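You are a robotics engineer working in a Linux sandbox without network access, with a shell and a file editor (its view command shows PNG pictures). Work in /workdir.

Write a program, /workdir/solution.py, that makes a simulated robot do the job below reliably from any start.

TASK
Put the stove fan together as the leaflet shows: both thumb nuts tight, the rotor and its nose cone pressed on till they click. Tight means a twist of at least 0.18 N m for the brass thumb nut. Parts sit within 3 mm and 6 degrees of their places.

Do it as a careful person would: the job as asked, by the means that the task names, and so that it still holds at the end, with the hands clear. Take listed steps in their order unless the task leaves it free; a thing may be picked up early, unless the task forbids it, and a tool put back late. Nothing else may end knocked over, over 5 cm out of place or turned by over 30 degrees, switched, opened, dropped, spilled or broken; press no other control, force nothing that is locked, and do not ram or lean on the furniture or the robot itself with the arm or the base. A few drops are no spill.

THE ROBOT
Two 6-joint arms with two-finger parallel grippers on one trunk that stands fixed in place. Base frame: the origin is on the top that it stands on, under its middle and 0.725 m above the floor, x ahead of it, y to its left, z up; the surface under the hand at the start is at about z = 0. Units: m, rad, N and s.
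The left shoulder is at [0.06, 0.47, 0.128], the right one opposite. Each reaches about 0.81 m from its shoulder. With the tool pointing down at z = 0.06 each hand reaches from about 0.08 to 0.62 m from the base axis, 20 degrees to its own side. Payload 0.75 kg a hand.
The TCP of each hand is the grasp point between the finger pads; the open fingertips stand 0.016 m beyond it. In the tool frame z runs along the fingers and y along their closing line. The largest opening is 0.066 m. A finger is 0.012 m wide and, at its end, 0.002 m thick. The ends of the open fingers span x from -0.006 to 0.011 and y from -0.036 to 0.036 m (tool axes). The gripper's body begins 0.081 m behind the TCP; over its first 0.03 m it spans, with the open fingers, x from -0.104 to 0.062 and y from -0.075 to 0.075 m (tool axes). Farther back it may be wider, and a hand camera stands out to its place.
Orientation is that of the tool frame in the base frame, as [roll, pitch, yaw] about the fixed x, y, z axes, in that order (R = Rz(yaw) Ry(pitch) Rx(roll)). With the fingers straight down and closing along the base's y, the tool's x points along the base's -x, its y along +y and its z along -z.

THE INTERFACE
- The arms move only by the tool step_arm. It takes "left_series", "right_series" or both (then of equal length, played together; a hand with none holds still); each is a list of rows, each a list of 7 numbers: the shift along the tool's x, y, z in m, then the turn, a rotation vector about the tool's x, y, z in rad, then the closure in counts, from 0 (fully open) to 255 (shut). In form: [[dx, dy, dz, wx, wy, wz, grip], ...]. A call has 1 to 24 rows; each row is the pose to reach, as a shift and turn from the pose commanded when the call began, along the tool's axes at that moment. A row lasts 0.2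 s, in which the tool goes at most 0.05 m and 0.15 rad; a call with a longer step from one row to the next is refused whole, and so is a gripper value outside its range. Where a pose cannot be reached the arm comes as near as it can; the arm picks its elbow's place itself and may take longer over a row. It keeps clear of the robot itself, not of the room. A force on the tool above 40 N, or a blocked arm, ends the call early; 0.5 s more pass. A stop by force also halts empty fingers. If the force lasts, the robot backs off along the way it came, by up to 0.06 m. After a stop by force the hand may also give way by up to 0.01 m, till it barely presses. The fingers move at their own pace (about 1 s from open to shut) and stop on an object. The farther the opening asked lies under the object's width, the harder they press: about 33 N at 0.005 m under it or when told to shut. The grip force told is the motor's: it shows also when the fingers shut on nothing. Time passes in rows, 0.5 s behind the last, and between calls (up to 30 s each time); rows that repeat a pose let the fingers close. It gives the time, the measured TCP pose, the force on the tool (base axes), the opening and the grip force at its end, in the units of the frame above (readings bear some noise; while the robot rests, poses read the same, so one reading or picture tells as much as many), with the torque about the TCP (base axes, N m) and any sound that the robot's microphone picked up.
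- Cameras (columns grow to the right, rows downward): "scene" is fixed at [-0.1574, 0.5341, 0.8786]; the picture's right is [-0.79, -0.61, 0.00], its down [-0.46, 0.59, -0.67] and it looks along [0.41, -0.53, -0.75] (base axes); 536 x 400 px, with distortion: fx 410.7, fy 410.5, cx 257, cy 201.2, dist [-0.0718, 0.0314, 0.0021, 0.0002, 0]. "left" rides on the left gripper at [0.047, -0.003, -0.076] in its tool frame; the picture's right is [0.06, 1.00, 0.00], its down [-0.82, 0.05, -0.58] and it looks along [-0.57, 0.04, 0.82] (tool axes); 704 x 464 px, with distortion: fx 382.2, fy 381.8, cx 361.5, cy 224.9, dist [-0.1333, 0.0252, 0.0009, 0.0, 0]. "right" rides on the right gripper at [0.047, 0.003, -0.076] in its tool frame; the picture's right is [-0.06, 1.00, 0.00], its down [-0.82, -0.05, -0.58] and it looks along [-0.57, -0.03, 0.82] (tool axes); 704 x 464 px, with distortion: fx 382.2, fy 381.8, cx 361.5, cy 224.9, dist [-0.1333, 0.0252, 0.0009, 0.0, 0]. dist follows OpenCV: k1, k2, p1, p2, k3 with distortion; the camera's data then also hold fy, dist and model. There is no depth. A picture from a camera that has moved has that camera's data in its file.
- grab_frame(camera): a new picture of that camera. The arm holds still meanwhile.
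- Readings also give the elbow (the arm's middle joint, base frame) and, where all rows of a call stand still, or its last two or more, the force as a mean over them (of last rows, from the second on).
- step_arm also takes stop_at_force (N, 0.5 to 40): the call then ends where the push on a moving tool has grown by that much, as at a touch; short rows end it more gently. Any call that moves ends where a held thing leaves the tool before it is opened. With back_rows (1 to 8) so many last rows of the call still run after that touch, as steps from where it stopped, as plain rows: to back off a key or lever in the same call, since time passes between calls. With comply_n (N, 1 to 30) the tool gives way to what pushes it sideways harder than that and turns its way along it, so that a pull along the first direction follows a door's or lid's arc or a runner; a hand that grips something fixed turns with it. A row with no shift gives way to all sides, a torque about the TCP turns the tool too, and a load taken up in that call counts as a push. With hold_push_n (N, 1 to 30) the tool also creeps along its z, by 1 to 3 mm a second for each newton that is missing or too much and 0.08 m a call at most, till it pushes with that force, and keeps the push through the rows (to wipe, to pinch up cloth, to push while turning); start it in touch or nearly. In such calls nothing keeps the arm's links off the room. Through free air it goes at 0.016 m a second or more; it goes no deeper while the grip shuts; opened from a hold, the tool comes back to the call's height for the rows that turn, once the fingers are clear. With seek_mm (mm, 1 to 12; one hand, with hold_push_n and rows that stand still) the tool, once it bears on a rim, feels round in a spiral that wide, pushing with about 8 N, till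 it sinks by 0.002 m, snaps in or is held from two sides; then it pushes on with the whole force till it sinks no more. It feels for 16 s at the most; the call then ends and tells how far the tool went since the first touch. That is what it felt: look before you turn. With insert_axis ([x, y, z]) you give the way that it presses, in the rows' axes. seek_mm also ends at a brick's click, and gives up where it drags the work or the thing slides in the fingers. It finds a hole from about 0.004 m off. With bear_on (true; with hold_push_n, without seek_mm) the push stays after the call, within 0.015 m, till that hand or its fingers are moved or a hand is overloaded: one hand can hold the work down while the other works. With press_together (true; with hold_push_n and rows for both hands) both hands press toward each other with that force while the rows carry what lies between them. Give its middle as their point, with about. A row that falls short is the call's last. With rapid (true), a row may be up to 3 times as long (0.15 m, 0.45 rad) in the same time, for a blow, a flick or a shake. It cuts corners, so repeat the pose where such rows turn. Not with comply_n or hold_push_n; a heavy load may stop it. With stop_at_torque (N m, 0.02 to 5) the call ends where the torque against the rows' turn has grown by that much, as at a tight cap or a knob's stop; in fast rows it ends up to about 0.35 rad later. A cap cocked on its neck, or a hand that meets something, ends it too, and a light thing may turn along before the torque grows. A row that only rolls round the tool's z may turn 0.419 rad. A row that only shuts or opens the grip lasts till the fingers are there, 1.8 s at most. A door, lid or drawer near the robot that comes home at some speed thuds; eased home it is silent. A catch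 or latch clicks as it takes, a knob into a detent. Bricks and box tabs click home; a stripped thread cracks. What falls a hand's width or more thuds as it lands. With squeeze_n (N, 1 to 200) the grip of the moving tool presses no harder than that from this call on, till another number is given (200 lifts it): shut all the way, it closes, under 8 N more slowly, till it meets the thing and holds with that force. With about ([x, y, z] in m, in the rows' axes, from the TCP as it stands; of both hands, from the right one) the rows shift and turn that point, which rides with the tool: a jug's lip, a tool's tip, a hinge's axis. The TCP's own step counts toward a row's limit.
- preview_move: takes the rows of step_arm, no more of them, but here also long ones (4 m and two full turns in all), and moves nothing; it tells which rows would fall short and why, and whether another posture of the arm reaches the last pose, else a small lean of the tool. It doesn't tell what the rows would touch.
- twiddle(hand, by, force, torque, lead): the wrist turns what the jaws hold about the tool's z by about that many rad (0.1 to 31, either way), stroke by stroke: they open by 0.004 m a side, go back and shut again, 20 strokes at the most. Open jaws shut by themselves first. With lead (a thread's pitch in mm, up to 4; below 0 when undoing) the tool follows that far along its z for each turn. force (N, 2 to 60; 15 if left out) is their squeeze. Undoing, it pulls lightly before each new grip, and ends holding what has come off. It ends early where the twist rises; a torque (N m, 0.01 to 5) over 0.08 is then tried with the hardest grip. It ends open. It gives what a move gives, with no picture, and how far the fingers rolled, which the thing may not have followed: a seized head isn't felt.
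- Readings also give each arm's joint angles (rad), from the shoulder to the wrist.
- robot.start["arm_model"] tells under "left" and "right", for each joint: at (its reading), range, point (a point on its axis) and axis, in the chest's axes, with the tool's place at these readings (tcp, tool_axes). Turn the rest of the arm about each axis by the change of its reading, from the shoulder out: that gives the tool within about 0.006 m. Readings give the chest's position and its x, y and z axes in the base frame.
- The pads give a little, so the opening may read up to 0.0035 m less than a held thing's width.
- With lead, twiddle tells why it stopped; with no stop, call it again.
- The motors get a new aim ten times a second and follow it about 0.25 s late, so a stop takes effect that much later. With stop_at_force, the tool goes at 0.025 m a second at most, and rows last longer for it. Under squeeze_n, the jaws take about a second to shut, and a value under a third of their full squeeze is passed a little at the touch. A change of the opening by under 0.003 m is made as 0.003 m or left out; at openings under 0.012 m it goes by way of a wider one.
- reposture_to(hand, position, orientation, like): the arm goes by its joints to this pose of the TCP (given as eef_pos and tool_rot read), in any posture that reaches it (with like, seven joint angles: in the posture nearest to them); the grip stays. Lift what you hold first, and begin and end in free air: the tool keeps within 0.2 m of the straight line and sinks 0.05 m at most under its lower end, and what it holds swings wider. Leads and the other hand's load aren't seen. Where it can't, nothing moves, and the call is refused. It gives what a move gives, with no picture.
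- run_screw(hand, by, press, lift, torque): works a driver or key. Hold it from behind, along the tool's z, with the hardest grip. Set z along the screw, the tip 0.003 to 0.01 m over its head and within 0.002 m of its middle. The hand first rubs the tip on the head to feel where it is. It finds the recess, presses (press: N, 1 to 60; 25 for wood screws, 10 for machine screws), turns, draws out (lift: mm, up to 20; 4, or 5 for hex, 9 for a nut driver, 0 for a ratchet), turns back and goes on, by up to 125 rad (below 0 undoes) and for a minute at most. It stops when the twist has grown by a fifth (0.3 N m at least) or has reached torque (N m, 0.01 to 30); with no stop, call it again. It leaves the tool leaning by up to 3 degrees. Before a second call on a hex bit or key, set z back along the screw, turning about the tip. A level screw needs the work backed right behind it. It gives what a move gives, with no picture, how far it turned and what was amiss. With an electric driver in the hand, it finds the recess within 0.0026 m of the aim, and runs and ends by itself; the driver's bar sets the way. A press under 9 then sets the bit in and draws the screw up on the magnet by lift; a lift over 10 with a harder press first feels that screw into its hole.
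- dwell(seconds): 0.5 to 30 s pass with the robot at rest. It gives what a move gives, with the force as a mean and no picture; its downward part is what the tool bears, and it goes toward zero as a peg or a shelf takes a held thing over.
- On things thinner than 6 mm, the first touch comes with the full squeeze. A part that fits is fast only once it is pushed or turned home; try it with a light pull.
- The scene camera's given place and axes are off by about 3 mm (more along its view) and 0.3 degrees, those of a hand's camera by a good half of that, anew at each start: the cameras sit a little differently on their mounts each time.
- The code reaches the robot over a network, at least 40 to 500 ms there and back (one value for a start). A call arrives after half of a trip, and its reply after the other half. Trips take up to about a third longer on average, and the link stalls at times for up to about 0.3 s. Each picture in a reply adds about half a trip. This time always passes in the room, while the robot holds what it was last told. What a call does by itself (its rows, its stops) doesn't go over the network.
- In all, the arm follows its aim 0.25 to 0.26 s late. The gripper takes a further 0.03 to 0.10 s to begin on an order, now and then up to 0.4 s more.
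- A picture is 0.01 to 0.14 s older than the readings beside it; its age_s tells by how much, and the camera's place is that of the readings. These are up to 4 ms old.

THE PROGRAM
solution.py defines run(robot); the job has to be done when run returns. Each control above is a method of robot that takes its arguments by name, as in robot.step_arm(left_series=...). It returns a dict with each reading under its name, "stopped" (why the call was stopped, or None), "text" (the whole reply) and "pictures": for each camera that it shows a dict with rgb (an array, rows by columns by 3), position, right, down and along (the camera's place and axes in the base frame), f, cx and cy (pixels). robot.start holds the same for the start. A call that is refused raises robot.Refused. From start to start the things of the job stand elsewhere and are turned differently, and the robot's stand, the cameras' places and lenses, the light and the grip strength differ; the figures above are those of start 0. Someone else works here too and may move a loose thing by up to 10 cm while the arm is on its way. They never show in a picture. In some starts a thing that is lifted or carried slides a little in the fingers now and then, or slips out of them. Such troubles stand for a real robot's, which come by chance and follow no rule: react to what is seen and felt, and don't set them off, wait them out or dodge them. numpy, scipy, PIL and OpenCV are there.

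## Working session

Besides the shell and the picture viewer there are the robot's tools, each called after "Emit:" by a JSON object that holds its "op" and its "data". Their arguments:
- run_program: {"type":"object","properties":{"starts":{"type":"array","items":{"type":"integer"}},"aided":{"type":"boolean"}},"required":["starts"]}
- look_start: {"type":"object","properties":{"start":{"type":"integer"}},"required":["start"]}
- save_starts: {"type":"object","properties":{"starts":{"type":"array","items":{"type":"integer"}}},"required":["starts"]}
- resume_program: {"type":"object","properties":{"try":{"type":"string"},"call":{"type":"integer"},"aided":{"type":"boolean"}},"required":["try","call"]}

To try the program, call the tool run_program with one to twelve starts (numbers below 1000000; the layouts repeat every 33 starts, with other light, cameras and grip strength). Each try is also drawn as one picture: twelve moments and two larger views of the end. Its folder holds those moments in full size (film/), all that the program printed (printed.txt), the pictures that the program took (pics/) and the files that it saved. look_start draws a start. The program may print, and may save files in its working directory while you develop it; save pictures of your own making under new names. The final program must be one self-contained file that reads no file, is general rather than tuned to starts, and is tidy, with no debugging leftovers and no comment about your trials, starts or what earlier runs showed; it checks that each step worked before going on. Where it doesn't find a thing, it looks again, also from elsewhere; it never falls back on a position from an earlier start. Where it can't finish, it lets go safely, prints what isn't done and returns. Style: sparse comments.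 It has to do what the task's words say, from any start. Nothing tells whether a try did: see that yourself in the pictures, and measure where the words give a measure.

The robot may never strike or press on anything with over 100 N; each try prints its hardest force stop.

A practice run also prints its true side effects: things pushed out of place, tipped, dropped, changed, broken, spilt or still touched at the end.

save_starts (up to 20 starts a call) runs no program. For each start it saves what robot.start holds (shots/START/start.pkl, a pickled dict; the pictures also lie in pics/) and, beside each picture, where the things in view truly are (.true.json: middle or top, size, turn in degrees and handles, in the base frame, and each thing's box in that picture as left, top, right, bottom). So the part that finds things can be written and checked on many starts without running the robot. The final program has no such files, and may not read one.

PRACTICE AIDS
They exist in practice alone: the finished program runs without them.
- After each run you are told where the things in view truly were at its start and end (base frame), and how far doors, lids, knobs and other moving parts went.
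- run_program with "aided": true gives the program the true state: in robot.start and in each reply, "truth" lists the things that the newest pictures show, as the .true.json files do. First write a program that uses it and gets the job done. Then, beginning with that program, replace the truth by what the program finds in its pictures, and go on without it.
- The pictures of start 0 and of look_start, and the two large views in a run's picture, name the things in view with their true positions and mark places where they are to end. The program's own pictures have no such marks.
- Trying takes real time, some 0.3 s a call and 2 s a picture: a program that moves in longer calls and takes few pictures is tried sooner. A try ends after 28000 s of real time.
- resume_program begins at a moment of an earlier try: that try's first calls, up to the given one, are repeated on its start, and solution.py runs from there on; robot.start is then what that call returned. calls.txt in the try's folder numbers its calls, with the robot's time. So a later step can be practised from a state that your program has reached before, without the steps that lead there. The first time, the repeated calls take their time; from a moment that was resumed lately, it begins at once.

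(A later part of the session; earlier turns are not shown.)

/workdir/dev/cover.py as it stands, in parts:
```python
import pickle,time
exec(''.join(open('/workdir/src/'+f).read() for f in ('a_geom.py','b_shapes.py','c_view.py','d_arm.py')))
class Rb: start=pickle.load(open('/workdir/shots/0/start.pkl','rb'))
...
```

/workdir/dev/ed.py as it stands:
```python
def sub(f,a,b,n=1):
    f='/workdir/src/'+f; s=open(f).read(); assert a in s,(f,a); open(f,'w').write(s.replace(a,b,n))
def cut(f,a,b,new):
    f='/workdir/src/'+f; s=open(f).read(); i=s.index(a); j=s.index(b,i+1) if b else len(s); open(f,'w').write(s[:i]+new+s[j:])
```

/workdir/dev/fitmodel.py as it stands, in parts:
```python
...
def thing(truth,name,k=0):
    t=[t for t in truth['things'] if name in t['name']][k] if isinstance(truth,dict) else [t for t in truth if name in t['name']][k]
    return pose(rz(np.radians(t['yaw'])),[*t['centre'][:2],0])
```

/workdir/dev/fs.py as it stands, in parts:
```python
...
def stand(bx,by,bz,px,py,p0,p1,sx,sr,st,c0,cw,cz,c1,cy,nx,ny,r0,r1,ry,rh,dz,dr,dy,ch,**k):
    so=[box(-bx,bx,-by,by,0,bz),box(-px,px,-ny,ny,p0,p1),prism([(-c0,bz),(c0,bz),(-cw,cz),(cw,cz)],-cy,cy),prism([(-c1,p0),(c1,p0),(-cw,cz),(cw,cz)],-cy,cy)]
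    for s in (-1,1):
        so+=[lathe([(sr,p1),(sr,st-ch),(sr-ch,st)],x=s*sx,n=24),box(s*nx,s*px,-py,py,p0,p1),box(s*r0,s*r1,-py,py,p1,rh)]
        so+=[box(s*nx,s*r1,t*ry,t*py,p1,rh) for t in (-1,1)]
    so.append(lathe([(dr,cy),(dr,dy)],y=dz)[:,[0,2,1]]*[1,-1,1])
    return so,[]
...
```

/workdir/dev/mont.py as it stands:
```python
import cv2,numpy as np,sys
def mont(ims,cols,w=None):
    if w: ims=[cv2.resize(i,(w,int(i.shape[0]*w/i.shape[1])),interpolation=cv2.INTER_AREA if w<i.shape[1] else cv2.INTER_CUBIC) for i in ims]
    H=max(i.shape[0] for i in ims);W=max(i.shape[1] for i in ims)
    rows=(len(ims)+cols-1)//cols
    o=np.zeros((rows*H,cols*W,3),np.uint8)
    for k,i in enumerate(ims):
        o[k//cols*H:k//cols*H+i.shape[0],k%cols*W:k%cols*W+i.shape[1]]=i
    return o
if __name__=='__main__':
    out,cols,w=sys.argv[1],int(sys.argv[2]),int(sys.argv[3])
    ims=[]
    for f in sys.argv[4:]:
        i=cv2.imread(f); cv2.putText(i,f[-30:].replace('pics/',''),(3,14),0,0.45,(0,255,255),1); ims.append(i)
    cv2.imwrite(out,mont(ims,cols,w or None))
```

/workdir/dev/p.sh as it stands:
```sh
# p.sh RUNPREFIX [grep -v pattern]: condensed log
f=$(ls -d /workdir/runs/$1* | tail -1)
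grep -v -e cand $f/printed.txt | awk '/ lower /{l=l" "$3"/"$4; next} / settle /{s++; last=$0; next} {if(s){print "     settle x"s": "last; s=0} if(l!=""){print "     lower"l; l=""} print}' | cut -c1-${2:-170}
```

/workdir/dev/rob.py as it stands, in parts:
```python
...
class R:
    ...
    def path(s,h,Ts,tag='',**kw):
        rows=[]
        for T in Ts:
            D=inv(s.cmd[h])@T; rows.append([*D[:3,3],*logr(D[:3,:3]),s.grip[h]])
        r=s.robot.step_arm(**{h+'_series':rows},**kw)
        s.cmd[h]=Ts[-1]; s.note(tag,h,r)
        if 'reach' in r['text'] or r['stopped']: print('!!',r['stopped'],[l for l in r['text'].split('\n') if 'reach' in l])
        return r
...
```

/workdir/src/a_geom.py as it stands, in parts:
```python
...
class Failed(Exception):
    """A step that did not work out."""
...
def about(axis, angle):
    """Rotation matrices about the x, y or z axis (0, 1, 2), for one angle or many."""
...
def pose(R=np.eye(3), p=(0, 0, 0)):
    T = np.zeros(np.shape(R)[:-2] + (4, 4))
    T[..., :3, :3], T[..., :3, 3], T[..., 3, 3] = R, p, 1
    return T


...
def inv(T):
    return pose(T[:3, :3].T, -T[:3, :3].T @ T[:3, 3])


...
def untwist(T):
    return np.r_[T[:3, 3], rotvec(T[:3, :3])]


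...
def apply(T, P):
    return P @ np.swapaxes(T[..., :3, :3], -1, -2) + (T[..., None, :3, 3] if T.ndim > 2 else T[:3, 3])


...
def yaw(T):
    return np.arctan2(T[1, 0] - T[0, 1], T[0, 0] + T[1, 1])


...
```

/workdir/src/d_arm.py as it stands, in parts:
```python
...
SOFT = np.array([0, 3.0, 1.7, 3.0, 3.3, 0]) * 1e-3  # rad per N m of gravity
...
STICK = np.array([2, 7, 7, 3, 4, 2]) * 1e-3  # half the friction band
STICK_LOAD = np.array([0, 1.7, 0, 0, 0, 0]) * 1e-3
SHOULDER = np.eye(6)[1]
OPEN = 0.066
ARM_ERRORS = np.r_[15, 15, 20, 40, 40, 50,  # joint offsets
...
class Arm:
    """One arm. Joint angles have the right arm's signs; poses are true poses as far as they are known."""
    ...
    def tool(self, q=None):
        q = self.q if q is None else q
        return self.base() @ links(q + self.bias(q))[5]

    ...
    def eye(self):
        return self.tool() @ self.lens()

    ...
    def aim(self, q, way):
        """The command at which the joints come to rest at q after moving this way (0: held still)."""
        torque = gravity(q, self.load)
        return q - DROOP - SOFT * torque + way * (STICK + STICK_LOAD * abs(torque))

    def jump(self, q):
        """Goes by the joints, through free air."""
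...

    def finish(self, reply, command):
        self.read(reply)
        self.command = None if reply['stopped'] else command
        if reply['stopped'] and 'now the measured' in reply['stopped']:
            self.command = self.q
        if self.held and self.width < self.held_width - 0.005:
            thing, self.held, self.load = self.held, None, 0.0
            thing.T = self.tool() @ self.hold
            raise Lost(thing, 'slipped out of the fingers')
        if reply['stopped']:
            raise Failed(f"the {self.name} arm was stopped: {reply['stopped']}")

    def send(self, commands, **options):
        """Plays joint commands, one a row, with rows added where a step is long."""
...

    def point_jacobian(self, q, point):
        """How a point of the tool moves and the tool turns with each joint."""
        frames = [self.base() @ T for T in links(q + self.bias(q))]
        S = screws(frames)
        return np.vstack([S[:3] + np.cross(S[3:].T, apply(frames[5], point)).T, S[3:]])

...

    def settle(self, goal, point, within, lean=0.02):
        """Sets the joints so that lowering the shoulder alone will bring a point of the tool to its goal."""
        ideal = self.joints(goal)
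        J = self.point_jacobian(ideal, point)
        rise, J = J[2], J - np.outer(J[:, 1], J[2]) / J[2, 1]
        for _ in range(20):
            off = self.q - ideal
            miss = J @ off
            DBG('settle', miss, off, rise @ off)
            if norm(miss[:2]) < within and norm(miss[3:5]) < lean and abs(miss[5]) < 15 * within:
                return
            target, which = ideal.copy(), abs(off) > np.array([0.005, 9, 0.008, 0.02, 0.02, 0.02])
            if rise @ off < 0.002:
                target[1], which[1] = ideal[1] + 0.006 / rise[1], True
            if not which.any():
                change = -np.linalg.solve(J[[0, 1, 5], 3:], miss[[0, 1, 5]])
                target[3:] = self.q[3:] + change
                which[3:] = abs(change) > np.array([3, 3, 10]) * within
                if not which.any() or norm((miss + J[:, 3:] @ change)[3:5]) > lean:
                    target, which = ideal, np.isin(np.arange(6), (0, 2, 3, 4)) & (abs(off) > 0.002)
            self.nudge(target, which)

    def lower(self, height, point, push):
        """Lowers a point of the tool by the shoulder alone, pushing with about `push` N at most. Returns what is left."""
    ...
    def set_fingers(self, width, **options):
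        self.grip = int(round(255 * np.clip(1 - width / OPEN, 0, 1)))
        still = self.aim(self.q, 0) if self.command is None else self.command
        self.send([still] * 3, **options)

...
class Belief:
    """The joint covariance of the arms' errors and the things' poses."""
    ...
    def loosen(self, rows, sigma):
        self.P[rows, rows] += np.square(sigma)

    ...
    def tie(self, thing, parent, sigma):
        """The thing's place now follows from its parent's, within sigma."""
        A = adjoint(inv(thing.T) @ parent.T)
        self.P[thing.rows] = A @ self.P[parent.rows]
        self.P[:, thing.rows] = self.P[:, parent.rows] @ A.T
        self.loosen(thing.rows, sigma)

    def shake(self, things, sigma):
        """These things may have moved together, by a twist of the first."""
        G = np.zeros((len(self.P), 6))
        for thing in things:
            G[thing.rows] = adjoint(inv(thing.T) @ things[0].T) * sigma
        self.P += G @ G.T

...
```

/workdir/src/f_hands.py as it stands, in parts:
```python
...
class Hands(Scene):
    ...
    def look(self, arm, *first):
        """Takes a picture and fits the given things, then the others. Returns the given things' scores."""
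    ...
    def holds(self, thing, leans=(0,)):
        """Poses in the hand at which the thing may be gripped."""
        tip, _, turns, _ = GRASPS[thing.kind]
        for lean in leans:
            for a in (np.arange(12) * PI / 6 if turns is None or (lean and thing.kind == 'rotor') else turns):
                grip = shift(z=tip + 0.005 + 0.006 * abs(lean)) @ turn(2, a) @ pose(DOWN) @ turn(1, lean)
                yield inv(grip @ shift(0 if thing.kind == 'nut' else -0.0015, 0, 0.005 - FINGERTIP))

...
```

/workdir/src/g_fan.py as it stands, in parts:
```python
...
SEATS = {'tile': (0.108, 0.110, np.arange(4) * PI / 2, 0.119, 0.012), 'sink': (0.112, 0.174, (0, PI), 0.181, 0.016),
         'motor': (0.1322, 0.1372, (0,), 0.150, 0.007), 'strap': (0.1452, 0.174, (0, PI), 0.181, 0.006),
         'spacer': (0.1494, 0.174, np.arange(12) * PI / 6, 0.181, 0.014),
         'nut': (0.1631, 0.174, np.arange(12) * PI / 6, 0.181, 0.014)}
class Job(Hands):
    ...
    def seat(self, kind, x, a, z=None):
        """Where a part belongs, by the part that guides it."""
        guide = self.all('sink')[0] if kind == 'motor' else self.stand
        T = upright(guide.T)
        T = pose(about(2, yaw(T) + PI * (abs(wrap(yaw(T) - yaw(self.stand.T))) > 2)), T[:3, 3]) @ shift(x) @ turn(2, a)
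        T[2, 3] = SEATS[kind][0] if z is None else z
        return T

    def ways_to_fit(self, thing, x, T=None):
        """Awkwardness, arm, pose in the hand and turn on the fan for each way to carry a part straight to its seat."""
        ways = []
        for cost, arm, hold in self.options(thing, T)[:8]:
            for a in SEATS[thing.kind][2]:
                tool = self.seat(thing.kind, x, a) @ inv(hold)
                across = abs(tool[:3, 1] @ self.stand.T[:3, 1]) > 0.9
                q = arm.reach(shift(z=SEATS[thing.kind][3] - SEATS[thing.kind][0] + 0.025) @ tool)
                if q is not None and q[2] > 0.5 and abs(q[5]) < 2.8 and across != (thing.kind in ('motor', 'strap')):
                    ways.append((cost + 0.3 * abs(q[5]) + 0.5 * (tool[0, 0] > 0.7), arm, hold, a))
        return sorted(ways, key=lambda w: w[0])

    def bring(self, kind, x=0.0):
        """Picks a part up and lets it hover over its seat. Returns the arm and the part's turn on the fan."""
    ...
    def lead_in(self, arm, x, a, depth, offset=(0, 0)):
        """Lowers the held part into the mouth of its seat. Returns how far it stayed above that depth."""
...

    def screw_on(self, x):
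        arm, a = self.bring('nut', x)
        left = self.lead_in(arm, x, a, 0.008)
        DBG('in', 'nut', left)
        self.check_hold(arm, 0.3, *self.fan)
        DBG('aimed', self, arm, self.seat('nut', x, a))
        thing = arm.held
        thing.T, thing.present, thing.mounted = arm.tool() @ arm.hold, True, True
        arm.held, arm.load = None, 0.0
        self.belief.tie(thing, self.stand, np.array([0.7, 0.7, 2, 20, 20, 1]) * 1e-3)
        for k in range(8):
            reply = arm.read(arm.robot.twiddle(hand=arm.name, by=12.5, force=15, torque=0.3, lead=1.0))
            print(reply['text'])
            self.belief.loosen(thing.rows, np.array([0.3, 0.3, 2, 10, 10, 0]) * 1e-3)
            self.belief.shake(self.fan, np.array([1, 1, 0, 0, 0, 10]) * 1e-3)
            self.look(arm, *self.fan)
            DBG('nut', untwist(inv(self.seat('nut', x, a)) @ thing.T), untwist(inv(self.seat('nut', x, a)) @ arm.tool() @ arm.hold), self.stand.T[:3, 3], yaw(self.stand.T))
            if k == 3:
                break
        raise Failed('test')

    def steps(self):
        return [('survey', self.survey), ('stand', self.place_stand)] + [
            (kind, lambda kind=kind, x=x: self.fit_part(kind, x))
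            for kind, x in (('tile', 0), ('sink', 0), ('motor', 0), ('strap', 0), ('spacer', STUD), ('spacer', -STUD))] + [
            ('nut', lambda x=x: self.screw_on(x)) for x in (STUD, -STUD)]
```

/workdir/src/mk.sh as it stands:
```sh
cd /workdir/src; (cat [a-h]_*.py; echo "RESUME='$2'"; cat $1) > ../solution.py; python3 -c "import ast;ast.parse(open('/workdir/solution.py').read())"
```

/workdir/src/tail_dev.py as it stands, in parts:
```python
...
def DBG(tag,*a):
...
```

```bash
cd /workdir; sh dev/p.sh 016 | grep -v -e '^left_' -e '^chest' -e right_elbow -e right_grip -e right_force -e 'right_tool' | head -90; tail -12 runs/016_start12/calls.txt
```

```text
===== 7 spacer call 352
356 look right stand 0.79/0.3 sink 0.76/0.6 motor 0.60/0.7 strap 0.83/0.6 spacer 0.76/0.9 tile 0.95/0.3
358 look right stand 0.00/0.0 sink 0.81/0.4 motor 0.60/0.7 strap 0.89/0.8 spacer 0.78/0.9 tile 0.00/0.0
362 look right spacer 0.88/1.0
364 look right spacer 0.83/1.0
     settle x2:    367 settle [ 0.4 -0.1  0.  -1.1 -7.3  6. ] [  1.2 -30.9   3.7  -3.1  -7.8  -2.6] 7.3
     lower 7.4/0.0 3.9/-0.3 1.5/2.8 0.3/2.3
 371 grip spacer 13.6 [-0.1  0.1 -0.3  1.4  4.8 -6.2]
372 hold spacer 0.71 [-1.2 -0.5 -1.1 -1.4 -5.6 -0.1] w 13.6
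378 hold spacer 0.96 [ 1.2 -0.2 -2.4 -0.9  6.6 -0. ] w 13.6
380 hold spacer 0.74 [ 0.1 -0.  -0.1 -1.2 -4.1 -0. ] w 13.6
     settle x3:    382 settle [ 0.2 -0.5  0.  -2.1 -8.  -1.5] [ 3.  -9.   2.4 -8.3 -0.6  4.1] 3.6
382 aimed [ 0.2 -0.9  3.5  5.2 -9.6 -1.5]
     lower 9.5/0.0 4.9/5.6 -0.2/3.1
 384 in spacer -0.2
     lower 6.0/0.0 5.7/9.1 5.5/15.0
 387 seated spacer [-0.5  0.6  1.5 -8.3  3.3 -2.8]
393 look right stand 0.00/0.0 sink 0.83/0.5 motor 0.61/0.7 strap 0.91/0.8 spacer 0.77/0.9 spacer 0.83/0.9 tile 0.00/0.0
 393 result spacer [-0.3  0.3  1.1 -2.3 -0.9  0.1]
===== 8 nut call 393
396 look right stand 0.00/0.0 sink 0.75/0.4 motor 0.53/0.3 strap 0.72/0.3 spacer 0.82/0.9 spacer 0.00/0.0 tile 0.00/0.0
398 look right stand 0.00/0.0 sink 0.77/0.3 motor 0.56/0.4 strap 0.79/0.4 spacer 0.80/0.9 spacer 0.00/0.0 tile 0.00/0.0
402 look right nut 0.92/1.0
404 look right nut 0.91/1.0
     settle x1:    406 settle [-0.3  0.   0.  -4.4  0.4  2.5] [  1.5 -12.7  -3.6  -2.6   5.3   0.1] 7.4
     lower 7.4/0.0 1.8/0.2 1.8/2.9 1.7/5.6 -2.1/0.4
 411 grip nut 23.3 [ 0.8  1.   2.1 10.9 -5.5 -3.1]
412 hold nut 0.94 [ -0.9  -0.4  -0.2   0.1 -13.8   0.2] w 23.3
417 hold nut 0.89 [-0.   0.  -0.  -0.4 -2.9  0.1] w 23.3
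419 hold nut 0.88 [ 0.  -0.  -0.  -0.5  2.4  0.1] w 23.3
     settle x2:    420 settle [ 0.1 -0.5  0.   3.7  3.9  2.4] [ -2.7 -15.2   7.1   5.   -4.9  -4.6] 5.5
420 aimed [ 0.4 -0.9  5.4 11.9  7.1  2.4]
     lower 13.4/0.0 7.3/5.3 4.3/7.9 4.4/14.6
 423 in nut 4.4
424 hold nut 0.91 [  0.1  -0.1  -0.   -0.2 -10.3   0. ] w 23.2
424 aimed [-0.8 -0.2  7.5  0.2 -5.   2.1]
   [425] fingers rolled: 6.493
   [425] strokes: 6
time_s: 701.3
right_eef_pos: [0.239, -0.0166, 0.1963]
right_mean force: [0.82, 1.87, 1.14]
right_ft_torque: [-0.14, 0.02, -0.01]
right_width: 0.0566
right_joint angles: [1.192, 0.546, 0.0, 0.885, 0.005, 1.792, 2.581]
fingers rolled: 6.493
strokes: 6
426 look right stand 0.83/0.3 sink 0.81/0.8 motor 0.67/0.5 strap 0.76/0.5 nut 0.89/1.0 spacer 0.00/0.0 spacer 0.72/0.9 tile 0.00/0.0
 426 nut [-0.6  0.2  6.6  1.6 -1.   2.1] [    0.2    -0.8    13.    -39.5   -39.5 -1384.9] [198.7  -4.2   0.1] -25.7
   [427] fingers rolled: 3.386
   [427] strokes: 5
time_s: 794.7
right_eef_pos: [0.2362, -0.0246, 0.1814]
right_mean force: [0.29, 0.72, 1.38]
right_ft_torque: [0.07, -0.06, 0.01]
right_width: 0.0659
right_joint angles: [1.189, 0.494, 0.0, 1.023, 0.01, 1.702, 2.517]
fingers rolled: 3.386
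strokes: 5
428 look right stand 0.00/0.0 sink 0.41/0.5 motor 0.38/0.5 strap 0.31/0.5 nut 0.29/1.0 spacer 0.00/0.0 spacer 0.56/0.9 tile 0.00/0.0
 428 nut [-0.6  0.3  6.5  1.3 -1.   2.1] [    1.1    -4.3    -1.7   -38.7   -29.4 -1316.4] [197.3  -8.2   0.1] -34.6
   [429] fingers rolled: 5.306
   [429] strokes: 5
time_s: 881.8
right_eef_pos: [0.2381, -0.0287, 0.1852]
right_mean force: [-1.52, -2.95, -3.69]
right_ft_torque: [0.21, -0.05, 0.02]
right_width: 0.0658
right_joint angles: [1.187, 0.51, 0.0, 0.986, 0.0, 1.754, 2.702]
fingers rolled: 5.306
strokes: 5
430 look right stand 0.00/0.0 sink 0.32/0.7 motor 0.35/0.6 strap 0.32/0.5 nut 0.25/1.0 spacer 0.00/0.0 spacer 0.27/0.9 tile 0.00/0.0
 430 nut [-0.6  0.3  6.5  1.3 -1.   2.1] [    0.4    -6.8     1.7   -53.5   -69.1 -1507.4] [199.9 -11.4   0.1] -30.2
   [431] fingers rolled: 3.194
   [431] strokes: 5
time_s: 944.4
right_eef_pos: [0.2382, -0.0302, 0.1825]
right_mean force: [-1.46, -3.46, -1.46]
right_ft_torque: [0.13, -0.11, -0.01]
right_width: 0.057
right_joint angles: [1.182, 0.501, 0.0, 1.009, 0.009, 1.737, 2.896]
fingers rolled: 3.194
strokes: 5
432 look right stand 0.44/0.3 sink 0.30/0.7 motor 0.41/0.6 strap 0.41/0.4 nut 0.23/1.0 spacer 0.00/0.0 spacer 0.43/0.5 tile 0.00/0.0
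 432 nut [-0.6  0.3  6.5  1.3 -1.   2.1] [    1.5    -8.4    -1.1   -60.4   -68.4 -1705.8] [200.5 -11.2   0.1] -31.0
Traceback (most recent call last):
  File "solution.py", line 1409, in run
    try: step()
         ~~~~^^
  File "solution.py", line 1350, in <lambda>
    ('nut', lambda x=x: self.screw_on(x)) for x in (STUD, -STUD)]
421 636.0 s step_arm
422 637.4 s step_arm
423 638.6 s step_arm
424 638.6 s grab_frame
425 701.3 s twiddle
426 701.3 s grab_frame
427 794.7 s twiddle
428 794.8 s grab_frame
429 881.8 s twiddle
430 881.9 s grab_frame
431 944.4 s twiddle
432 944.5 s grab_frame
```

```bash
cd /workdir/dev; python3 - <<'EOF'
from ed import *
sub('d_arm.py','SHOULDER = np.eye(6)[1]\n','SHOULDER, WRIST = np.eye(6)[[1, 5]]\n')
sub('d_arm.py','''    def finish(self, reply, command):''','''    def finish(self, reply, command, may_stop=False):''')
sub('d_arm.py','''        if reply['stopped']:
            raise Failed(f"the {self.name} arm was''','''        if reply['stopped'] and not may_stop:
            raise Failed(f"the {self.name} arm was''')
sub('d_arm.py','''    def point_jacobian(''','''    def roll(self, angle, step=0.4, **options):
        """Turns the wrist alone. Returns whether it was stopped."""
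        n = int(abs(angle) / step) + 1
        rows = [[0, 0, 0, 0, 0, angle * min(k + 1, n) / n, self.grip] for k in range(n + 1)]
        self.finish(self.robot.step_arm(**{self.name + '_series': rows}, **options), self.command + angle * WRIST, bool(options))
        return bool(self.reply['stopped'])

    def bear_down(self, push):
        """Leans on what is under the tool with about `push` N."""
        lever = -self.point_jacobian(self.q, np.zeros(3))[2, 1]
        self.send([self.aim(self.q, SHOULDER) + SHOULDER * push * lever * SOFT[1]] * 2)

    def point_jacobian(''')
cut('g_fan.py','    def screw_on(','    def steps(','''    def screw_on(self, x):
        arm, a = self.bring('nut', x)
        left = self.lead_in(arm, x, a, 0.008)
        DBG('in', 'nut', left)
        nut, hold = arm.held, next(self.holds(arm.held))
        nut.T, nut.present, nut.mounted = self.seat('nut', x, 0, (arm.tool() @ arm.hold)[2, 3]), True, True
        arm.held, arm.load = None, 0.0
        self.belief.tie(nut, self.stand, np.array([0.5, 0.5, 2, 10, 10, 1]) * 1e-3)
        pads = np.array([0, 0, 0.01])
        for k in range(12):
            arm.bear_down(3)
            if nut.T[2, 3] - SEATS['nut'][0] > 0.0022:
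                arm.roll(2.8 - arm.q[5], 0.3, stop_at_torque=0.2)
                DBG('fast', arm.q, np.array(arm.reply[arm.name + '_ft_torque']), np.array(arm.reply[arm.name + '_force']) / 1e3, arm.width)
            else:
                while arm.q[5] < 2.7:
                    arm.roll(0.15, 0.08)
                    DBG('slow', arm.q[5], arm.command[5] - arm.q[5], np.array(arm.reply[arm.name + '_ft_torque']), np.array(arm.reply[arm.name + '_force']) / 1e3, arm.width)
                    if abs(arm.reply[arm.name + '_ft_torque'][2]) > 0.45:
                        arm.roll(-0.01)
                        arm.set_fingers(0.042)
                        self.belief.shake(self.fan, np.array([2, 2, 0, 0, 0, 60]) * 1e-3)
                        self.look(arm, nut, *self.fan)
                        DBG('nut', untwist(inv(self.seat('nut', x, 0)) @ nut.T), self.stand.T[:3, 3], yaw(self.stand.T))
                        raise Failed('test')
            arm.send([arm.aim(arm.q, 0)])
            arm.set_fingers(0.042)
            arm.roll(-2.8 - arm.q[5])
            self.belief.loosen(nut.rows, np.array([0.1, 0.1, 1.5, 3, 3, 0]) * 1e-3)
            self.belief.shake(self.fan, np.array([2, 2, 0, 0, 0, 30]) * 1e-3)
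            self.look(arm, nut, *[t for t in self.fan if t is not nut])
            DBG('nut', untwist(inv(self.seat('nut', x, 0)) @ nut.T), self.stand.T[:3, 3], yaw(self.stand.T))
            goal = pose(about(2, yaw(arm.tool() @ hold)), nut.T[:3, 3]) @ inv(hold)
            arm.settle(goal, pads, 0.0006, 0.012, -0.002)
            arm.lower(apply(goal, pads)[2] + 0.001, pads, 3)
            DBG('regrip', untwist(inv(goal) @ arm.tool()))
            arm.set_fingers(0)

''')
sub('d_arm.py','def settle(self, goal, point, within, lean=0.02):','def settle(self, goal, point, within, lean=0.02, least=0.002):')
sub('d_arm.py','''            if rise @ off < 0.002:
                target[1], which[1] = ideal[1] + 0.006 / rise[1], True''','''            if rise @ off < least:
                target[1], which[1] = ideal[1] + (least + 0.004) / rise[1], True''')
sub('g_fan.py','''                    ways.append((cost + 0.3 * abs(q[5]) + 0.5 * (tool[0, 0] > 0.7), arm, hold, a))''','''                    ways.append((cost + 0.3 * abs(q[5] + (thing.kind == 'nut')) + 0.5 * (tool[0, 0] > 0.7), arm, hold, a))''')
EOF
cd ../src; sh mk.sh tail_dev.py /workdir/runs/016_start12/ck08.pkl
```

```text
(no output)
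```

Emit:
{"op": "resume_program", "data": {"try": "016_start12", "call": 393, "aided": true}}

```text
start 12: the program ran to its end; ended at 841 s after 135 calls; force stops 0; side effects: sf nut2 is still touched; picture: runs/017_start12/film.png
truly, at the start (base frame, m): stove fan stand middle [0.192, -0.126, 0.087], turned -87.0 degrees; thermoelectric tile middle [0.321, 0.231, 0.016], turned -61.0 degrees; finned heat sink middle [0.184, 0.074, 0.028], turned -142.0 degrees; fan motor middle [0.375, 0.021, 0.014], turned -122.0 degrees; motor strap middle [0.03, 0.155, 0.009], turned 104.0 degrees; steel spacer middle [0.226, 0.35, 0.007], turned -153.0 degrees; steel spacer middle [0.307, -0.435, 0.007], turned -101.0 degrees; brass thumb nut middle [0.32, -0.106, 0.008], turned -92.0 degrees; brass thumb nut middle [0.375, -0.085, 0.008], turned -28.0 degrees; three-vaned rotor middle [0.227, -0.315, 0.016], turned -164.0 degrees; nose cone middle [0.434, -0.308, 0.01], turned -63.0 degrees; tile rest middle [0.321, 0.231, 0.007], turned -61.0 degrees
truly, at the end (base frame, m): stove fan stand middle [0.195, 0.021, 0.087], turned -24.0 degrees; thermoelectric tile middle [0.195, 0.021, 0.11], turned -114.0 degrees; finned heat sink middle [0.196, 0.022, 0.141], turned -24.0 degrees; fan motor middle [0.191, 0.009, 0.148], turned -24.0 degrees; motor strap middle [0.196, 0.021, 0.156], turned 156.0 degrees; steel spacer middle [0.228, 0.007, 0.156], turned -139.0 degrees; steel spacer middle [0.162, 0.036, 0.16], turned -125.0 degrees; brass thumb nut middle [0.32, -0.106, 0.008], turned -92.0 degrees; brass thumb nut middle [0.228, 0.007, 0.171], turned 97.0 degrees; three-vaned rotor middle [0.227, -0.315, 0.016], turned -164.0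 degrees; nose cone middle [0.434, -0.308, 0.01], turned -63.0 degrees; tile rest middle [0.32, 0.232, 0.007], turned -61.0 degrees; leaflet middle [0.548, 0.157, 0.118], turned -92.0 degrees
   -0.5 -10.4   8.7   3.1  -2. ] 3.4
   507 settle [-0.6 -0.3  0.  -3.6  9.8  2.6] [-2.3  0.2 -7.4  7.9  9.9 -4.1] 2.1
   508 settle [ 0.2  2.   0.  -1.6  9.   2.7] [ -2.3   0.9 -24.2   7.9  14.6  -4.1] 6.8
   509 settle [ -1.7  -3.    0.  -11.7  15.1   2. ] [-3.2  0.4 -0.5 10.  16.6 -4.1] -0.0
   510 settle [ 0.5  2.3  0.  13.6  3.5  2.3] [ -2.7  -0.6   0.1   8.2 -11.4  -4.1] 0.3
   511 settle [0.3 1.5 0.  9.1 5.1 2.1] [-2.9  0.4 -0.6  8.1 -6.5 -4.1] 0.0
   512 settle [0.4 1.3 0.  4.1 7.  1.9] [-3.   1.1 -9.2  8.   2.5 -4.1] 2.2
   513 settle [-0.5 -1.   0.   1.3  9.9  3.4] [-3.7 -0.5  4.9  9.8  0.4 -6.1] -1.2
   514 settle [-0.7  0.7  0.   5.4  8.5  2.9] [-2.2  0.6  0.   9.9 -2.  -4.1] -0.3
   515 settle [ 0.2 -0.   0.   0.1  4.3  2.6] [-2.  -0.  -2.6  4.   2.5 -4.1] 0.8
   515 lower -0.2 0.0
 515 regrip [ 0.   0.2 -0.8  3.7 -1.4 -2.6]
 518 slow -2669.0 18.0 [-190.   20.  190.] [1.1 0.  2.5] 23.0
 519 slow -2519.0 18.0 [-120.   80.  230.] [ 0.2 -0.8  2. ] 23.0
 520 slow -2375.0 24.0 [  0.  10. 240.] [-1.  -2.2  2.5] 23.2
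 521 slow -2227.0 26.0 [ 20. -70. 280.] [-0.6 -3.9  2.8] 23.2
 522 slow -2075.0 24.0 [-50. -20. 220.] [-2.4 -6.4  0. ] 23.2
 523 slow -1927.0 26.0 [ -90. -110.  290.] [-0.4 -0.2  2.9] 23.2
 524 slow -1778.0 27.0 [-90.  50. 300.] [ 1.   1.4 12.6] 23.5
 525 slow -1621.0 20.0 [ 40. -30. 210.] [-0.4 -3.9  5.2] 16.9
 526 slow -1473.0 22.0 [-20. -70. 210.] [ 0.1 -2.4  3.7] 16.7
 527 slow -1325.0 24.0 [160. -40. 310.] [-2.6 -4.9  3.9] 16.6
   [528] stopped in row 3 (right hand): the held thing left the tool; the commanded pose is now the measured one
Traceback (most recent call last):
  File "solution.py", line 1438, in run
    try: step()
         ~~~~^^
  File "solution.py", line 1379, in <lambda>
    ('nut', lambda x=x: self.screw_on(x)) for x in (STUD, -STUD)]
                        ~~~~~~~~~~~~~^^^
  File "solution.py", line 1353, in screw_on
    arm.roll(0.15, 0.08)
    ~~~~~~~~^^^^^^^^^^^^
  File "solution.py", line 623, in roll
    self.finish(self.robot.step_arm(**{self.name + '_series': rows}, **options), self.command + angle * WRIST, bool(options))
    ~~~~~~~~~~~^^^^^^^^^^^^^^^^^^^^^^^^^^^^^^^^^^^^^^^^^^^^^^^^^^^^^^^^^^^^^^^^^^^^^^^^^^^^^^^^^^^^^^^^^^^^^^^^^^^^^^^^^^^^^^
  File "solution.py", line 581, in finish
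    raise Failed(f"the {self.name} arm was stopped: {reply['stopped']}")
<run_path>.Failed: the right arm was stopped: stopped in row 3 (right hand): the held thing left the tool; the commanded pose is now the measured one
```

```bash
cd /workdir; sh dev/p.sh 017 | head -90; grep settle runs/017_start12/printed.txt | sed -n 4,30p
```

```text
===== 8 nut call 393
396 look right stand 0.00/0.0 sink 0.75/0.4 motor 0.53/0.3 strap 0.75/0.3 spacer 0.83/0.9 spacer 0.00/0.0 tile 0.00/0.0
398 look right stand 0.00/0.0 sink 0.75/0.3 motor 0.60/0.4 strap 0.78/0.4 spacer 0.83/0.9 spacer 0.00/0.0 tile 0.00/0.0
402 look right nut 0.92/1.0
404 look right nut 0.91/1.0
     settle x1:    406 settle [-0.6 -0.1  0.  -4.3  0.3 -1.5] [  1.8 -13.   -2.1  -2.7   4.5   4.4] 7.2
     lower 7.1/0.0 2.0/1.1 2.0/4.8 -1.9/-0.0
 410 grip nut 23.2 [ 1.2  0.5  1.9  7.8 -3.3  1.2]
411 hold nut 0.94 [ -0.8  -0.4  -0.1   0.7 -12.8   0. ] w 23.2
416 hold nut 0.88 [-0.   0.   0.1  0.2 -1.7 -0. ] w 23.2
418 hold nut 0.88 [ 0.  -0.  -0.1  0.   0.7 -0. ] w 23.2
     settle x2:    419 settle [-0.2 -0.4  0.   5.5  3.3  0.1] [ -2.1 -13.9  10.6   5.   -8.3  -1.8] 3.7
419 aimed [ 0.1 -0.8  3.7 10.4  6.9  0.1]
     lower 11.7/0.0 4.5/2.1 4.5/9.2 4.6/14.9
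 422 in nut 4.6
 424 fast [1196.   519.6  948.2   -0.  1726.4 2794. ] [ 250. -170.   50.] [-1.4 -5.7 -1.2] 23.2
428 look right nut 0.86/1.0 stand 0.87/0.3 sink 0.65/0.4 motor 0.31/0.3 strap 0.00/0.0 spacer 0.00/0.0 spacer 0.00/0.0 tile 0.00/0.0
 428 nut [0.1 0.3 7.1 1.  2.6 0. ] [199.   -3.9   0.1] -20.9
     settle x9:    436 settle [-0.5  0.3  0.   5.6  9.   1.9] [-3.2 -0.3  2.4 10.4 -3.  -4. ] -0.6
     lower -1.6/0.0
 436 regrip [-0.  -0.5  0.6  9.9 -3.1 -1.9]
 439 fast [1195.4  512.8  953.    -3.2 1726.1 2794. ] [-110. -110.   50.] [-0.4 -0.3  1.7] 23.0
443 look right nut 0.91/1.0 stand 0.00/0.0 sink 0.61/0.4 motor 0.40/0.3 strap 0.00/0.0 spacer 0.00/0.0 spacer 0.00/0.0 tile 0.00/0.0
 443 nut [-0.2  0.4  6.2  3.   1.4 -0. ] [199.7  -4.    0.1] -16.2
     settle x1:    443 settle [ 0.5  0.3  0.  -0.3  7.9 -0.1] [-3.7  2.  -8.3  7.3  6.4 -2.9] 1.5
     lower 0.5/0.0
 443 regrip [ 0.4  0.3 -1.5  6.6 -2.9  0. ]
 446 fast [1195.7  518.3  944.4   -3.1 1731.2 2793. ] [-20. -10.  50.] [-0.7 -2.5  0.8] 23.2
450 look right nut 0.89/1.0 stand 0.00/0.0 sink 0.64/0.4 motor 0.40/0.4 strap 0.00/0.0 spacer 0.00/0.0 spacer 0.00/0.0 tile 0.00/0.0
 450 nut [-0.3  0.4  5.5  3.4  1.  -0. ] [199.9  -4.3   0.1] -18.9
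     settle x6:    455 settle [-0.4 -0.1  0.  -0.3  6.6  2.9] [-1.9 -0.9 -2.4  6.2  3.6 -4.2] 1.2
     lower 0.1/0.0
 455 regrip [-0.4 -0.1 -1.1  5.5 -2.6 -3. ]
 458 fast [1195.6  515.8  951.3  -10.2 1716.8 2796. ] [ 240. -200.   30.] [-1.1 -2.9 -0.2] 23.2
462 look right nut 0.90/1.0 stand 0.00/0.0 sink 0.64/0.4 motor 0.53/0.4 strap 0.00/0.0 spacer 0.00/0.0 spacer 0.00/0.0 tile 0.00/0.0
 462 nut [-0.4  0.4  5.   4.7  0.2 -0. ] [201.6  -3.4   0.1] -9.3
     settle x9:    470 settle [-0.1  0.   0.   0.1  3.6 -0.1] [-1.2 -2.8 -1.7  3.4  1.8 -0.7] 1.9
     lower 0.9/0.0 0.1/0.1
 471 regrip [-0.1 -0.2 -1.1  3.8  0.1 -0.1]
 474 fast [1194.4  525.2  941.1   -8.8 1728.  2791. ] [-80. 170.  30.] [0.2 1.1 1.7] 23.2
478 look right nut 0.89/1.0 stand 0.89/0.3 sink 0.64/0.4 motor 0.47/0.4 strap 0.75/0.3 spacer 0.00/0.0 spacer 0.00/0.0 tile 0.00/0.0
 478 nut [-0.3  0.4  3.7  5.1 -0.8 -0. ] [201.8  -4.1   0.1] -8.8
     settle x4:    481 settle [-0.6  0.   0.   5.1  9.9  2.1] [-3.5 -1.7  3.6 11.1 -2.7 -4.6] -0.2
     lower -1.2/0.0
 481 regrip [-0.3 -0.4  0.2 10.5 -3.4 -2.1]
 484 fast [1190.3  522.5  951.5   -2.9 1710.1 2789. ] [-80. -40.  20.] [0.1 3.4 6.3] 23.2
488 look right nut 0.88/1.0 stand 0.00/0.0 sink 0.65/0.4 motor 0.46/0.4 strap 0.00/0.0 spacer 0.00/0.0 spacer 0.00/0.0 tile 0.00/0.0
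 488 nut [-0.4  0.4  2.9  6.2 -1.5 -0. ] [203.4  -2.4   0.1] -9.1
     settle x1:    488 settle [-0.1  0.5  0.   9.3  5.6  0.1] [ -3.   -3.7   8.3   8.6 -10.1  -2.2] -0.6
     lower -1.7/0.0
 488 regrip [ 0.3 -0.3  0.7  9.9  1.8  0. ]
 491 fast [1190.   532.6  939.4   -3.  1716.1 2793. ] [ 140. -190.   40.] [-1.5 -3.6  0.8] 23.2
495 look right nut 0.88/1.0 stand 0.00/0.0 sink 0.66/0.4 motor 0.63/0.4 strap 0.00/0.0 spacer 0.00/0.0 spacer 0.00/0.0 tile 0.00/0.0
 495 nut [-0.4  0.4  2.6  6.5 -1.6 -0. ] [204.   -0.9   0.1] -8.5
     settle x5:    499 settle [-0.   0.5  0.   4.9  9.6  5. ] [-4.   0.2 -2.2 10.8 -0.2 -7.9] 0.5
     lower -0.5/0.0
 499 regrip [ 0.3 -0.3 -0.5 10.7 -2.1 -5. ]
 502 fast [1189.7  540.6  925.1   -3.1 1723.3 2779. ] [-30. -70. 210.] [ 0.1 -1.4  0.4] 23.0
506 look right nut 0.89/1.0 stand 0.00/0.0 sink 0.56/0.4 motor 0.52/0.4 strap 0.74/0.3 spacer 0.00/0.0 spacer 0.00/0.0 tile 0.00/0.0
 506 nut [-0.6  0.3  1.6  7.3 -3.2 -0. ] [205.    0.1   0.1] -1.1
     settle x10:    515 settle [ 0.2 -0.   0.   0.1  4.3  2.6] [-2.  -0.  -2.6  4.   2.5 -4.1] 0.8
     lower -0.2/0.0
 515 regrip [ 0.   0.2 -0.8  3.7 -1.4 -2.6]
 518 slow -2669.0 18.0 [-190.   20.  190.] [1.1 0.  2.5] 23.0
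 519 slow -2519.0 18.0 [-120.   80.  230.] [ 0.2 -0.8  2. ] 23.0
 520 slow -2375.0 24.0 [  0.  10. 240.] [-1.  -2.2  2.5] 23.2
 521 slow -2227.0 26.0 [ 20. -70. 280.] [-0.6 -3.9  2.8] 23.2
 522 slow -2075.0 24.0 [-50. -20. 220.] [-2.4 -6.4  0. ] 23.2
 523 slow -1927.0 26.0 [ -90. -110.  290.] [-0.4 -0.2  2.9] 23.2
 524 slow -1778.0 27.0 [-90.  50. 300.] [ 1.   1.4 12.6] 23.5
 525 slow -1621.0 20.0 [ 40. -30. 210.] [-0.4 -3.9  5.2] 16.9
 526 slow -1473.0 22.0 [-20. -70. 210.] [ 0.1 -2.4  3.7] 16.7
 527 slow -1325.0 24.0 [160. -40. 310.] [-2.6 -4.9  3.9] 16.6
   [528] stopped in row 3 (right hand): the held thing left the tool; the commanded pose is now the measured one
Traceback (most recent call last):
  File "solution.py", line 1438, in run
    try: step()
         ~~~~^^
  File "solution.py", line 1379, in <lambda>
    ('nut', lambda x=x: self.screw_on(x)) for x in (STUD, -STUD)]
                        ~~~~~~~~~~~~~^^^
  File "solution.py", line 1353, in screw_on
    arm.roll(0.15, 0.08)
    ~~~~~~~~^^^^^^^^^^^^
  File "solution.py", line 623, in roll
    self.finish(self.robot.step_arm(**{self.name + '_series': rows}, **options), self.command + angle * WRIST, bool(options))
    ~~~~~~~~~~~^^^^^^^^^^^^^^^^^^^^^^^^^^^^^^^^^^^^^^^^^^^^^^^^^^^^^^^^^^^^^^^^^^^^^^^^^^^^^^^^^^^^^^^^^^^^^^^^^^^^^^^^^^^^^^
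  File "solution.py", line 581, in finish
    raise Failed(f"the {self.name} arm was stopped: {reply['stopped']}")
<run_path>.Failed: the right arm was stopped: stopped in row 3 (right hand): the held thing left the tool; the commanded pose is now the measured one
   428 settle [ 0.2  2.   0.   6.   8.5 -0. ] [ -3.2  10.2 -10.8  10.1   1.8  -2.1] -1.9
   429 settle [-0.2  0.9  0.   0.9  8.9  2.4] [-2.6 10.1 -9.4  8.7  6.  -4. ] -2.2
   430 settle [-1.  -1.6  0.  -3.9 10.6  2.1] [-2.8 -0.7  2.5  8.6  6.4 -4. ] -0.4
   431 settle [ 0.5 -1.   0.   0.4  3.6  1.4] [-3.   0.   4.6  3.5 -0.9 -4. ] -1.4
   432 settle [0.6 0.1 0.  6.4 2.4 1.6] [-2.9 -0.4  5.9  4.6 -7.5 -4. ] -1.6
   433 settle [0.9 0.5 0.  7.7 1.  1.6] [-2.8 -0.4  5.4  3.6 -9.  -4. ] -1.4
   434 settle [-0.6  0.4  0.   6.9  6.8  4.6] [-2.3 -0.6  5.1  8.8 -6.1 -6. ] -1.3
   435 settle [1.  0.3 0.  5.8 1.6 1.3] [-3.1 -0.3  3.2  3.5 -6.2 -4. ] -0.8
   436 settle [-0.5  0.3  0.   5.6  9.   1.9] [-3.2 -0.3  2.4 10.4 -3.  -4. ] -0.6
   443 settle [ 0.5  0.3  0.  -0.3  7.9 -0.1] [-3.7  2.  -8.3  7.3  6.4 -2.9] 1.5
   450 settle [ 0.6  1.1  0.  -2.5  9.8 -0.1] [ -3.8   9.7 -19.7   8.3  13.7  -2.8] 1.0
   451 settle [-1.4 -3.1  0.  -8.  12.   1.8] [-3.2  8.1  7.7  8.4  8.6 -4.2] -6.3
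   452 settle [-2.1 -3.3  0.  -9.8 12.5  1.3] [-1.7 -1.   7.6  8.2 10.6 -2.2] -1.7
   453 settle [ 0.1 -0.9  0.   0.2  1.3  0.9] [-1.5 -1.1  5.9  1.3 -2.  -2.2] -1.2
   454 settle [-0.7  0.   0.   1.   6.4  1.5] [-1.4 -1.  -0.5  6.4  1.5 -2.2] 0.7
   455 settle [-0.4 -0.1  0.  -0.3  6.6  2.9] [-1.9 -0.9 -2.4  6.2  3.6 -4.2] 1.2
   462 settle [ 0.6  1.8  0.   6.9 -1.1 -0. ] [-0.4 -3.1 -3.5  1.4 -5.5 -0.2] 2.6
   463 settle [ 0.5  0.6  0.   0.7 -1.3  0.6] [-0.  -3.2 -4.1 -0.9  0.6 -0.7] 2.8
   464 settle [ 0.7  0.8  0.  -0.6 -0.9  2.4] [-0.3 -2.  -8.5 -1.   3.7 -2.7] 3.5
   465 settle [ 0.9 -0.1  0.  -4.1  0.8  1.2] [-1.5 -2.9 -8.9 -0.7  7.7 -2.7] 4.1
   466 settle [ 0.5 -1.7  0.  -7.8  0.2  1.3] [-1.2 -2.6 -0.8 -2.6  7.6 -2.7] 1.6
   467 settle [ 0.7 -0.1  0.  -0.2 -0.5  1.5] [-1.1 -2.6 -1.  -0.6  0.4 -2.7] 1.6
   468 settle [ 1.1  0.6  0.  -0.8 -0.4  1.3] [-1.4 -2.1 -9.  -0.7  4.2 -2.7] 3.7
   469 settle [ 0.4 -1.3  0.  -5.4  1.3  1.3] [-1.4 -2.5 -0.5 -0.7  5.7 -2.7] 1.4
   470 settle [-0.1  0.   0.   0.1  3.6 -0.1] [-1.2 -2.8 -1.7  3.4  1.8 -0.7] 1.9
   478 settle [ 0.9  2.3  0.  -1.9  3.4 -0. ] [ -1.1  10.2 -24.5   2.5  12.9  -0.8] 2.3
   479 settle [ -0.5  -2.9   0.  -12.7   7.8   2.6] [-2.3 10.1 -1.5  2.8 15.2 -4.6] -4.6
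```

```bash
cd /workdir; python3 - <<'EOF'
import cv2,sys,glob
sys.path.insert(0,'dev')
from mont import mont
r='runs/017_start12/'
ims=[cv2.imread(r+'dbg/%04d.jpg'%n)[300:928,200:1208] for n in (428,495,506)]
f=cv2.imread(r+'film.png'); ims.append(f[600:,640:])
cv2.imwrite('view/m1.png',mont(ims,2,750))
EOF
ls runs/017_start12/pics | tail -5
```

```text
540_right.png
547_right.json
547_right.png
559_right.json
559_right.png
```

View /workdir/view/m1.png

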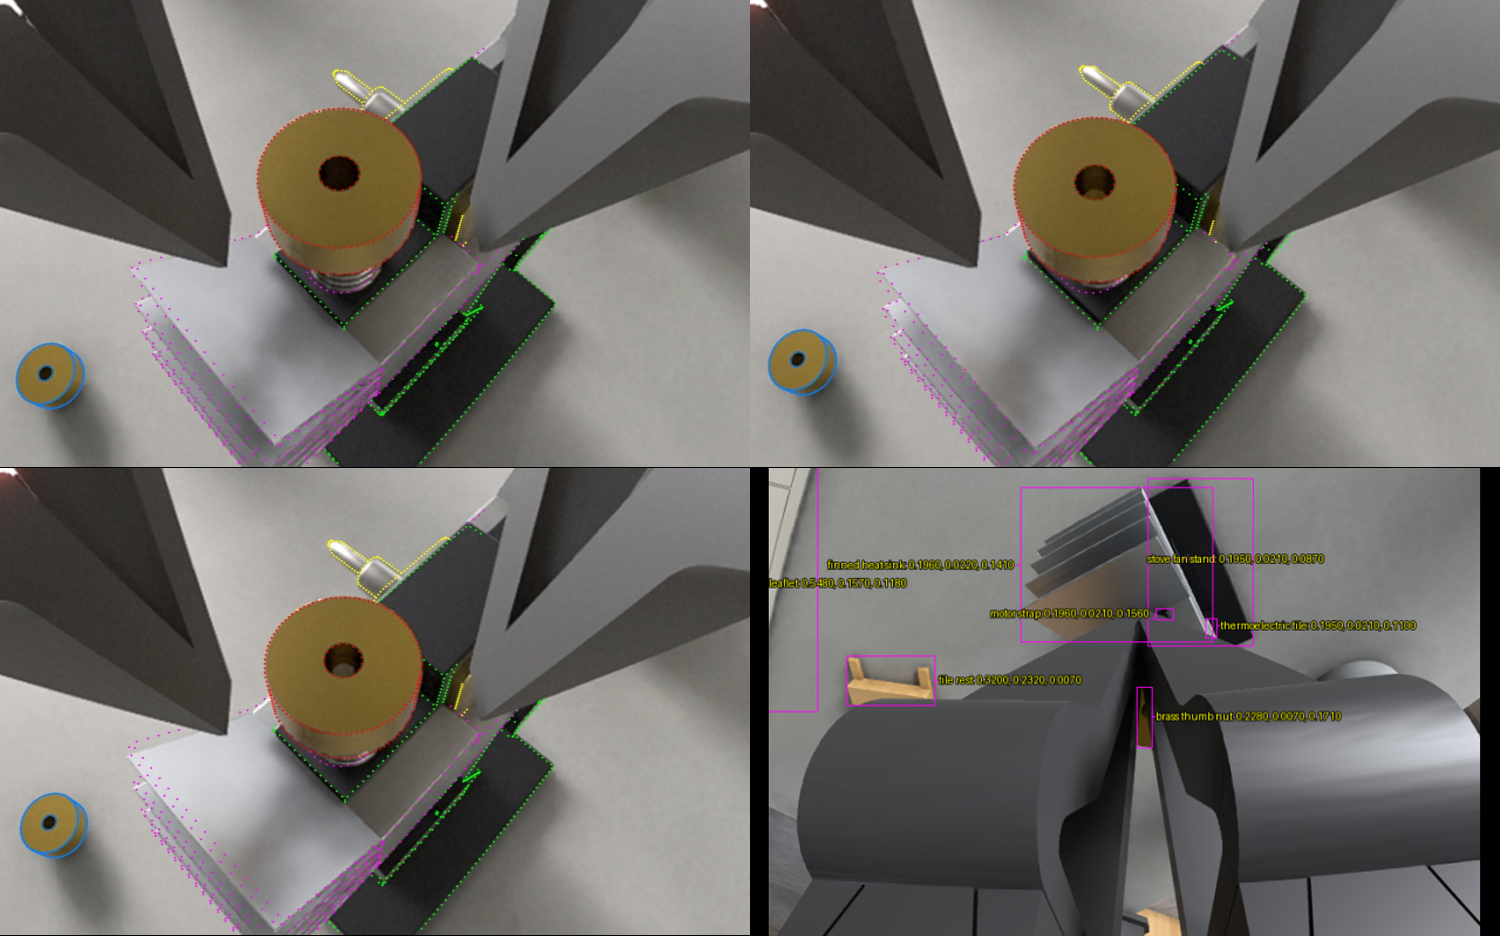

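```bash
cd /workdir/src; cat > tail_exp.py <<'EOF'

def DBG(*a): pass
np.set_printoptions(precision=2,suppress=True,linewidth=220)
def run(robot):
    b=Belief(); arm=Arm(robot,'right',b)
    for q in ([1.19,0.3,1.1,0,1.74,0.],[0.4,-0.4,2.3,1.2,1.0,0.]):
        arm.jump(np.array(q)); arm.send([arm.aim(arm.q,0)]*3)
        for j in range(6):
            res=[]
            for s in (1,-1,1,-1):
                arm.send([arm.aim(arm.q,0)+s*np.eye(6)[j]*STICK*0.9]*8)
                r=arm.reply
                J=arm.point_jacobian(arm.q,np.zeros(3))
                tau=J.T@np.r_[r['right_mean force'],r['right_ft_torque']]
                res.append((arm.command[j]-arm.q[j],tau[j]))
            res=np.array(res); d=res[::2].mean(0)-res[1::2].mean(0)
            print(j,'kp',round(d[1]/d[0],1),res.T*[[1e3],[1]])
        for j in range(6):
            res=[]
            for s in (1,-1):
                arm.send([arm.aim(arm.q,0)+s*np.eye(6)[j]*k*0.01 for k in (1,2,3,4,5,6,7,8,8,8,8,8,8)])
                r=arm.reply
                J=arm.point_jacobian(arm.q,np.zeros(3))
                tau=J.T@np.r_[r['right_mean force'],r['right_ft_torque']]
                res.append((arm.command[j]-arm.q[j],tau[j]))
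            res=np.array(res); d=res[0]-res[1]
            print(j,'moved kp',round(d[1]/d[0],1),(res*[1e3,1]).ravel())
EOF
sh mk.sh tail_exp.py
```

```text
(no output)
```

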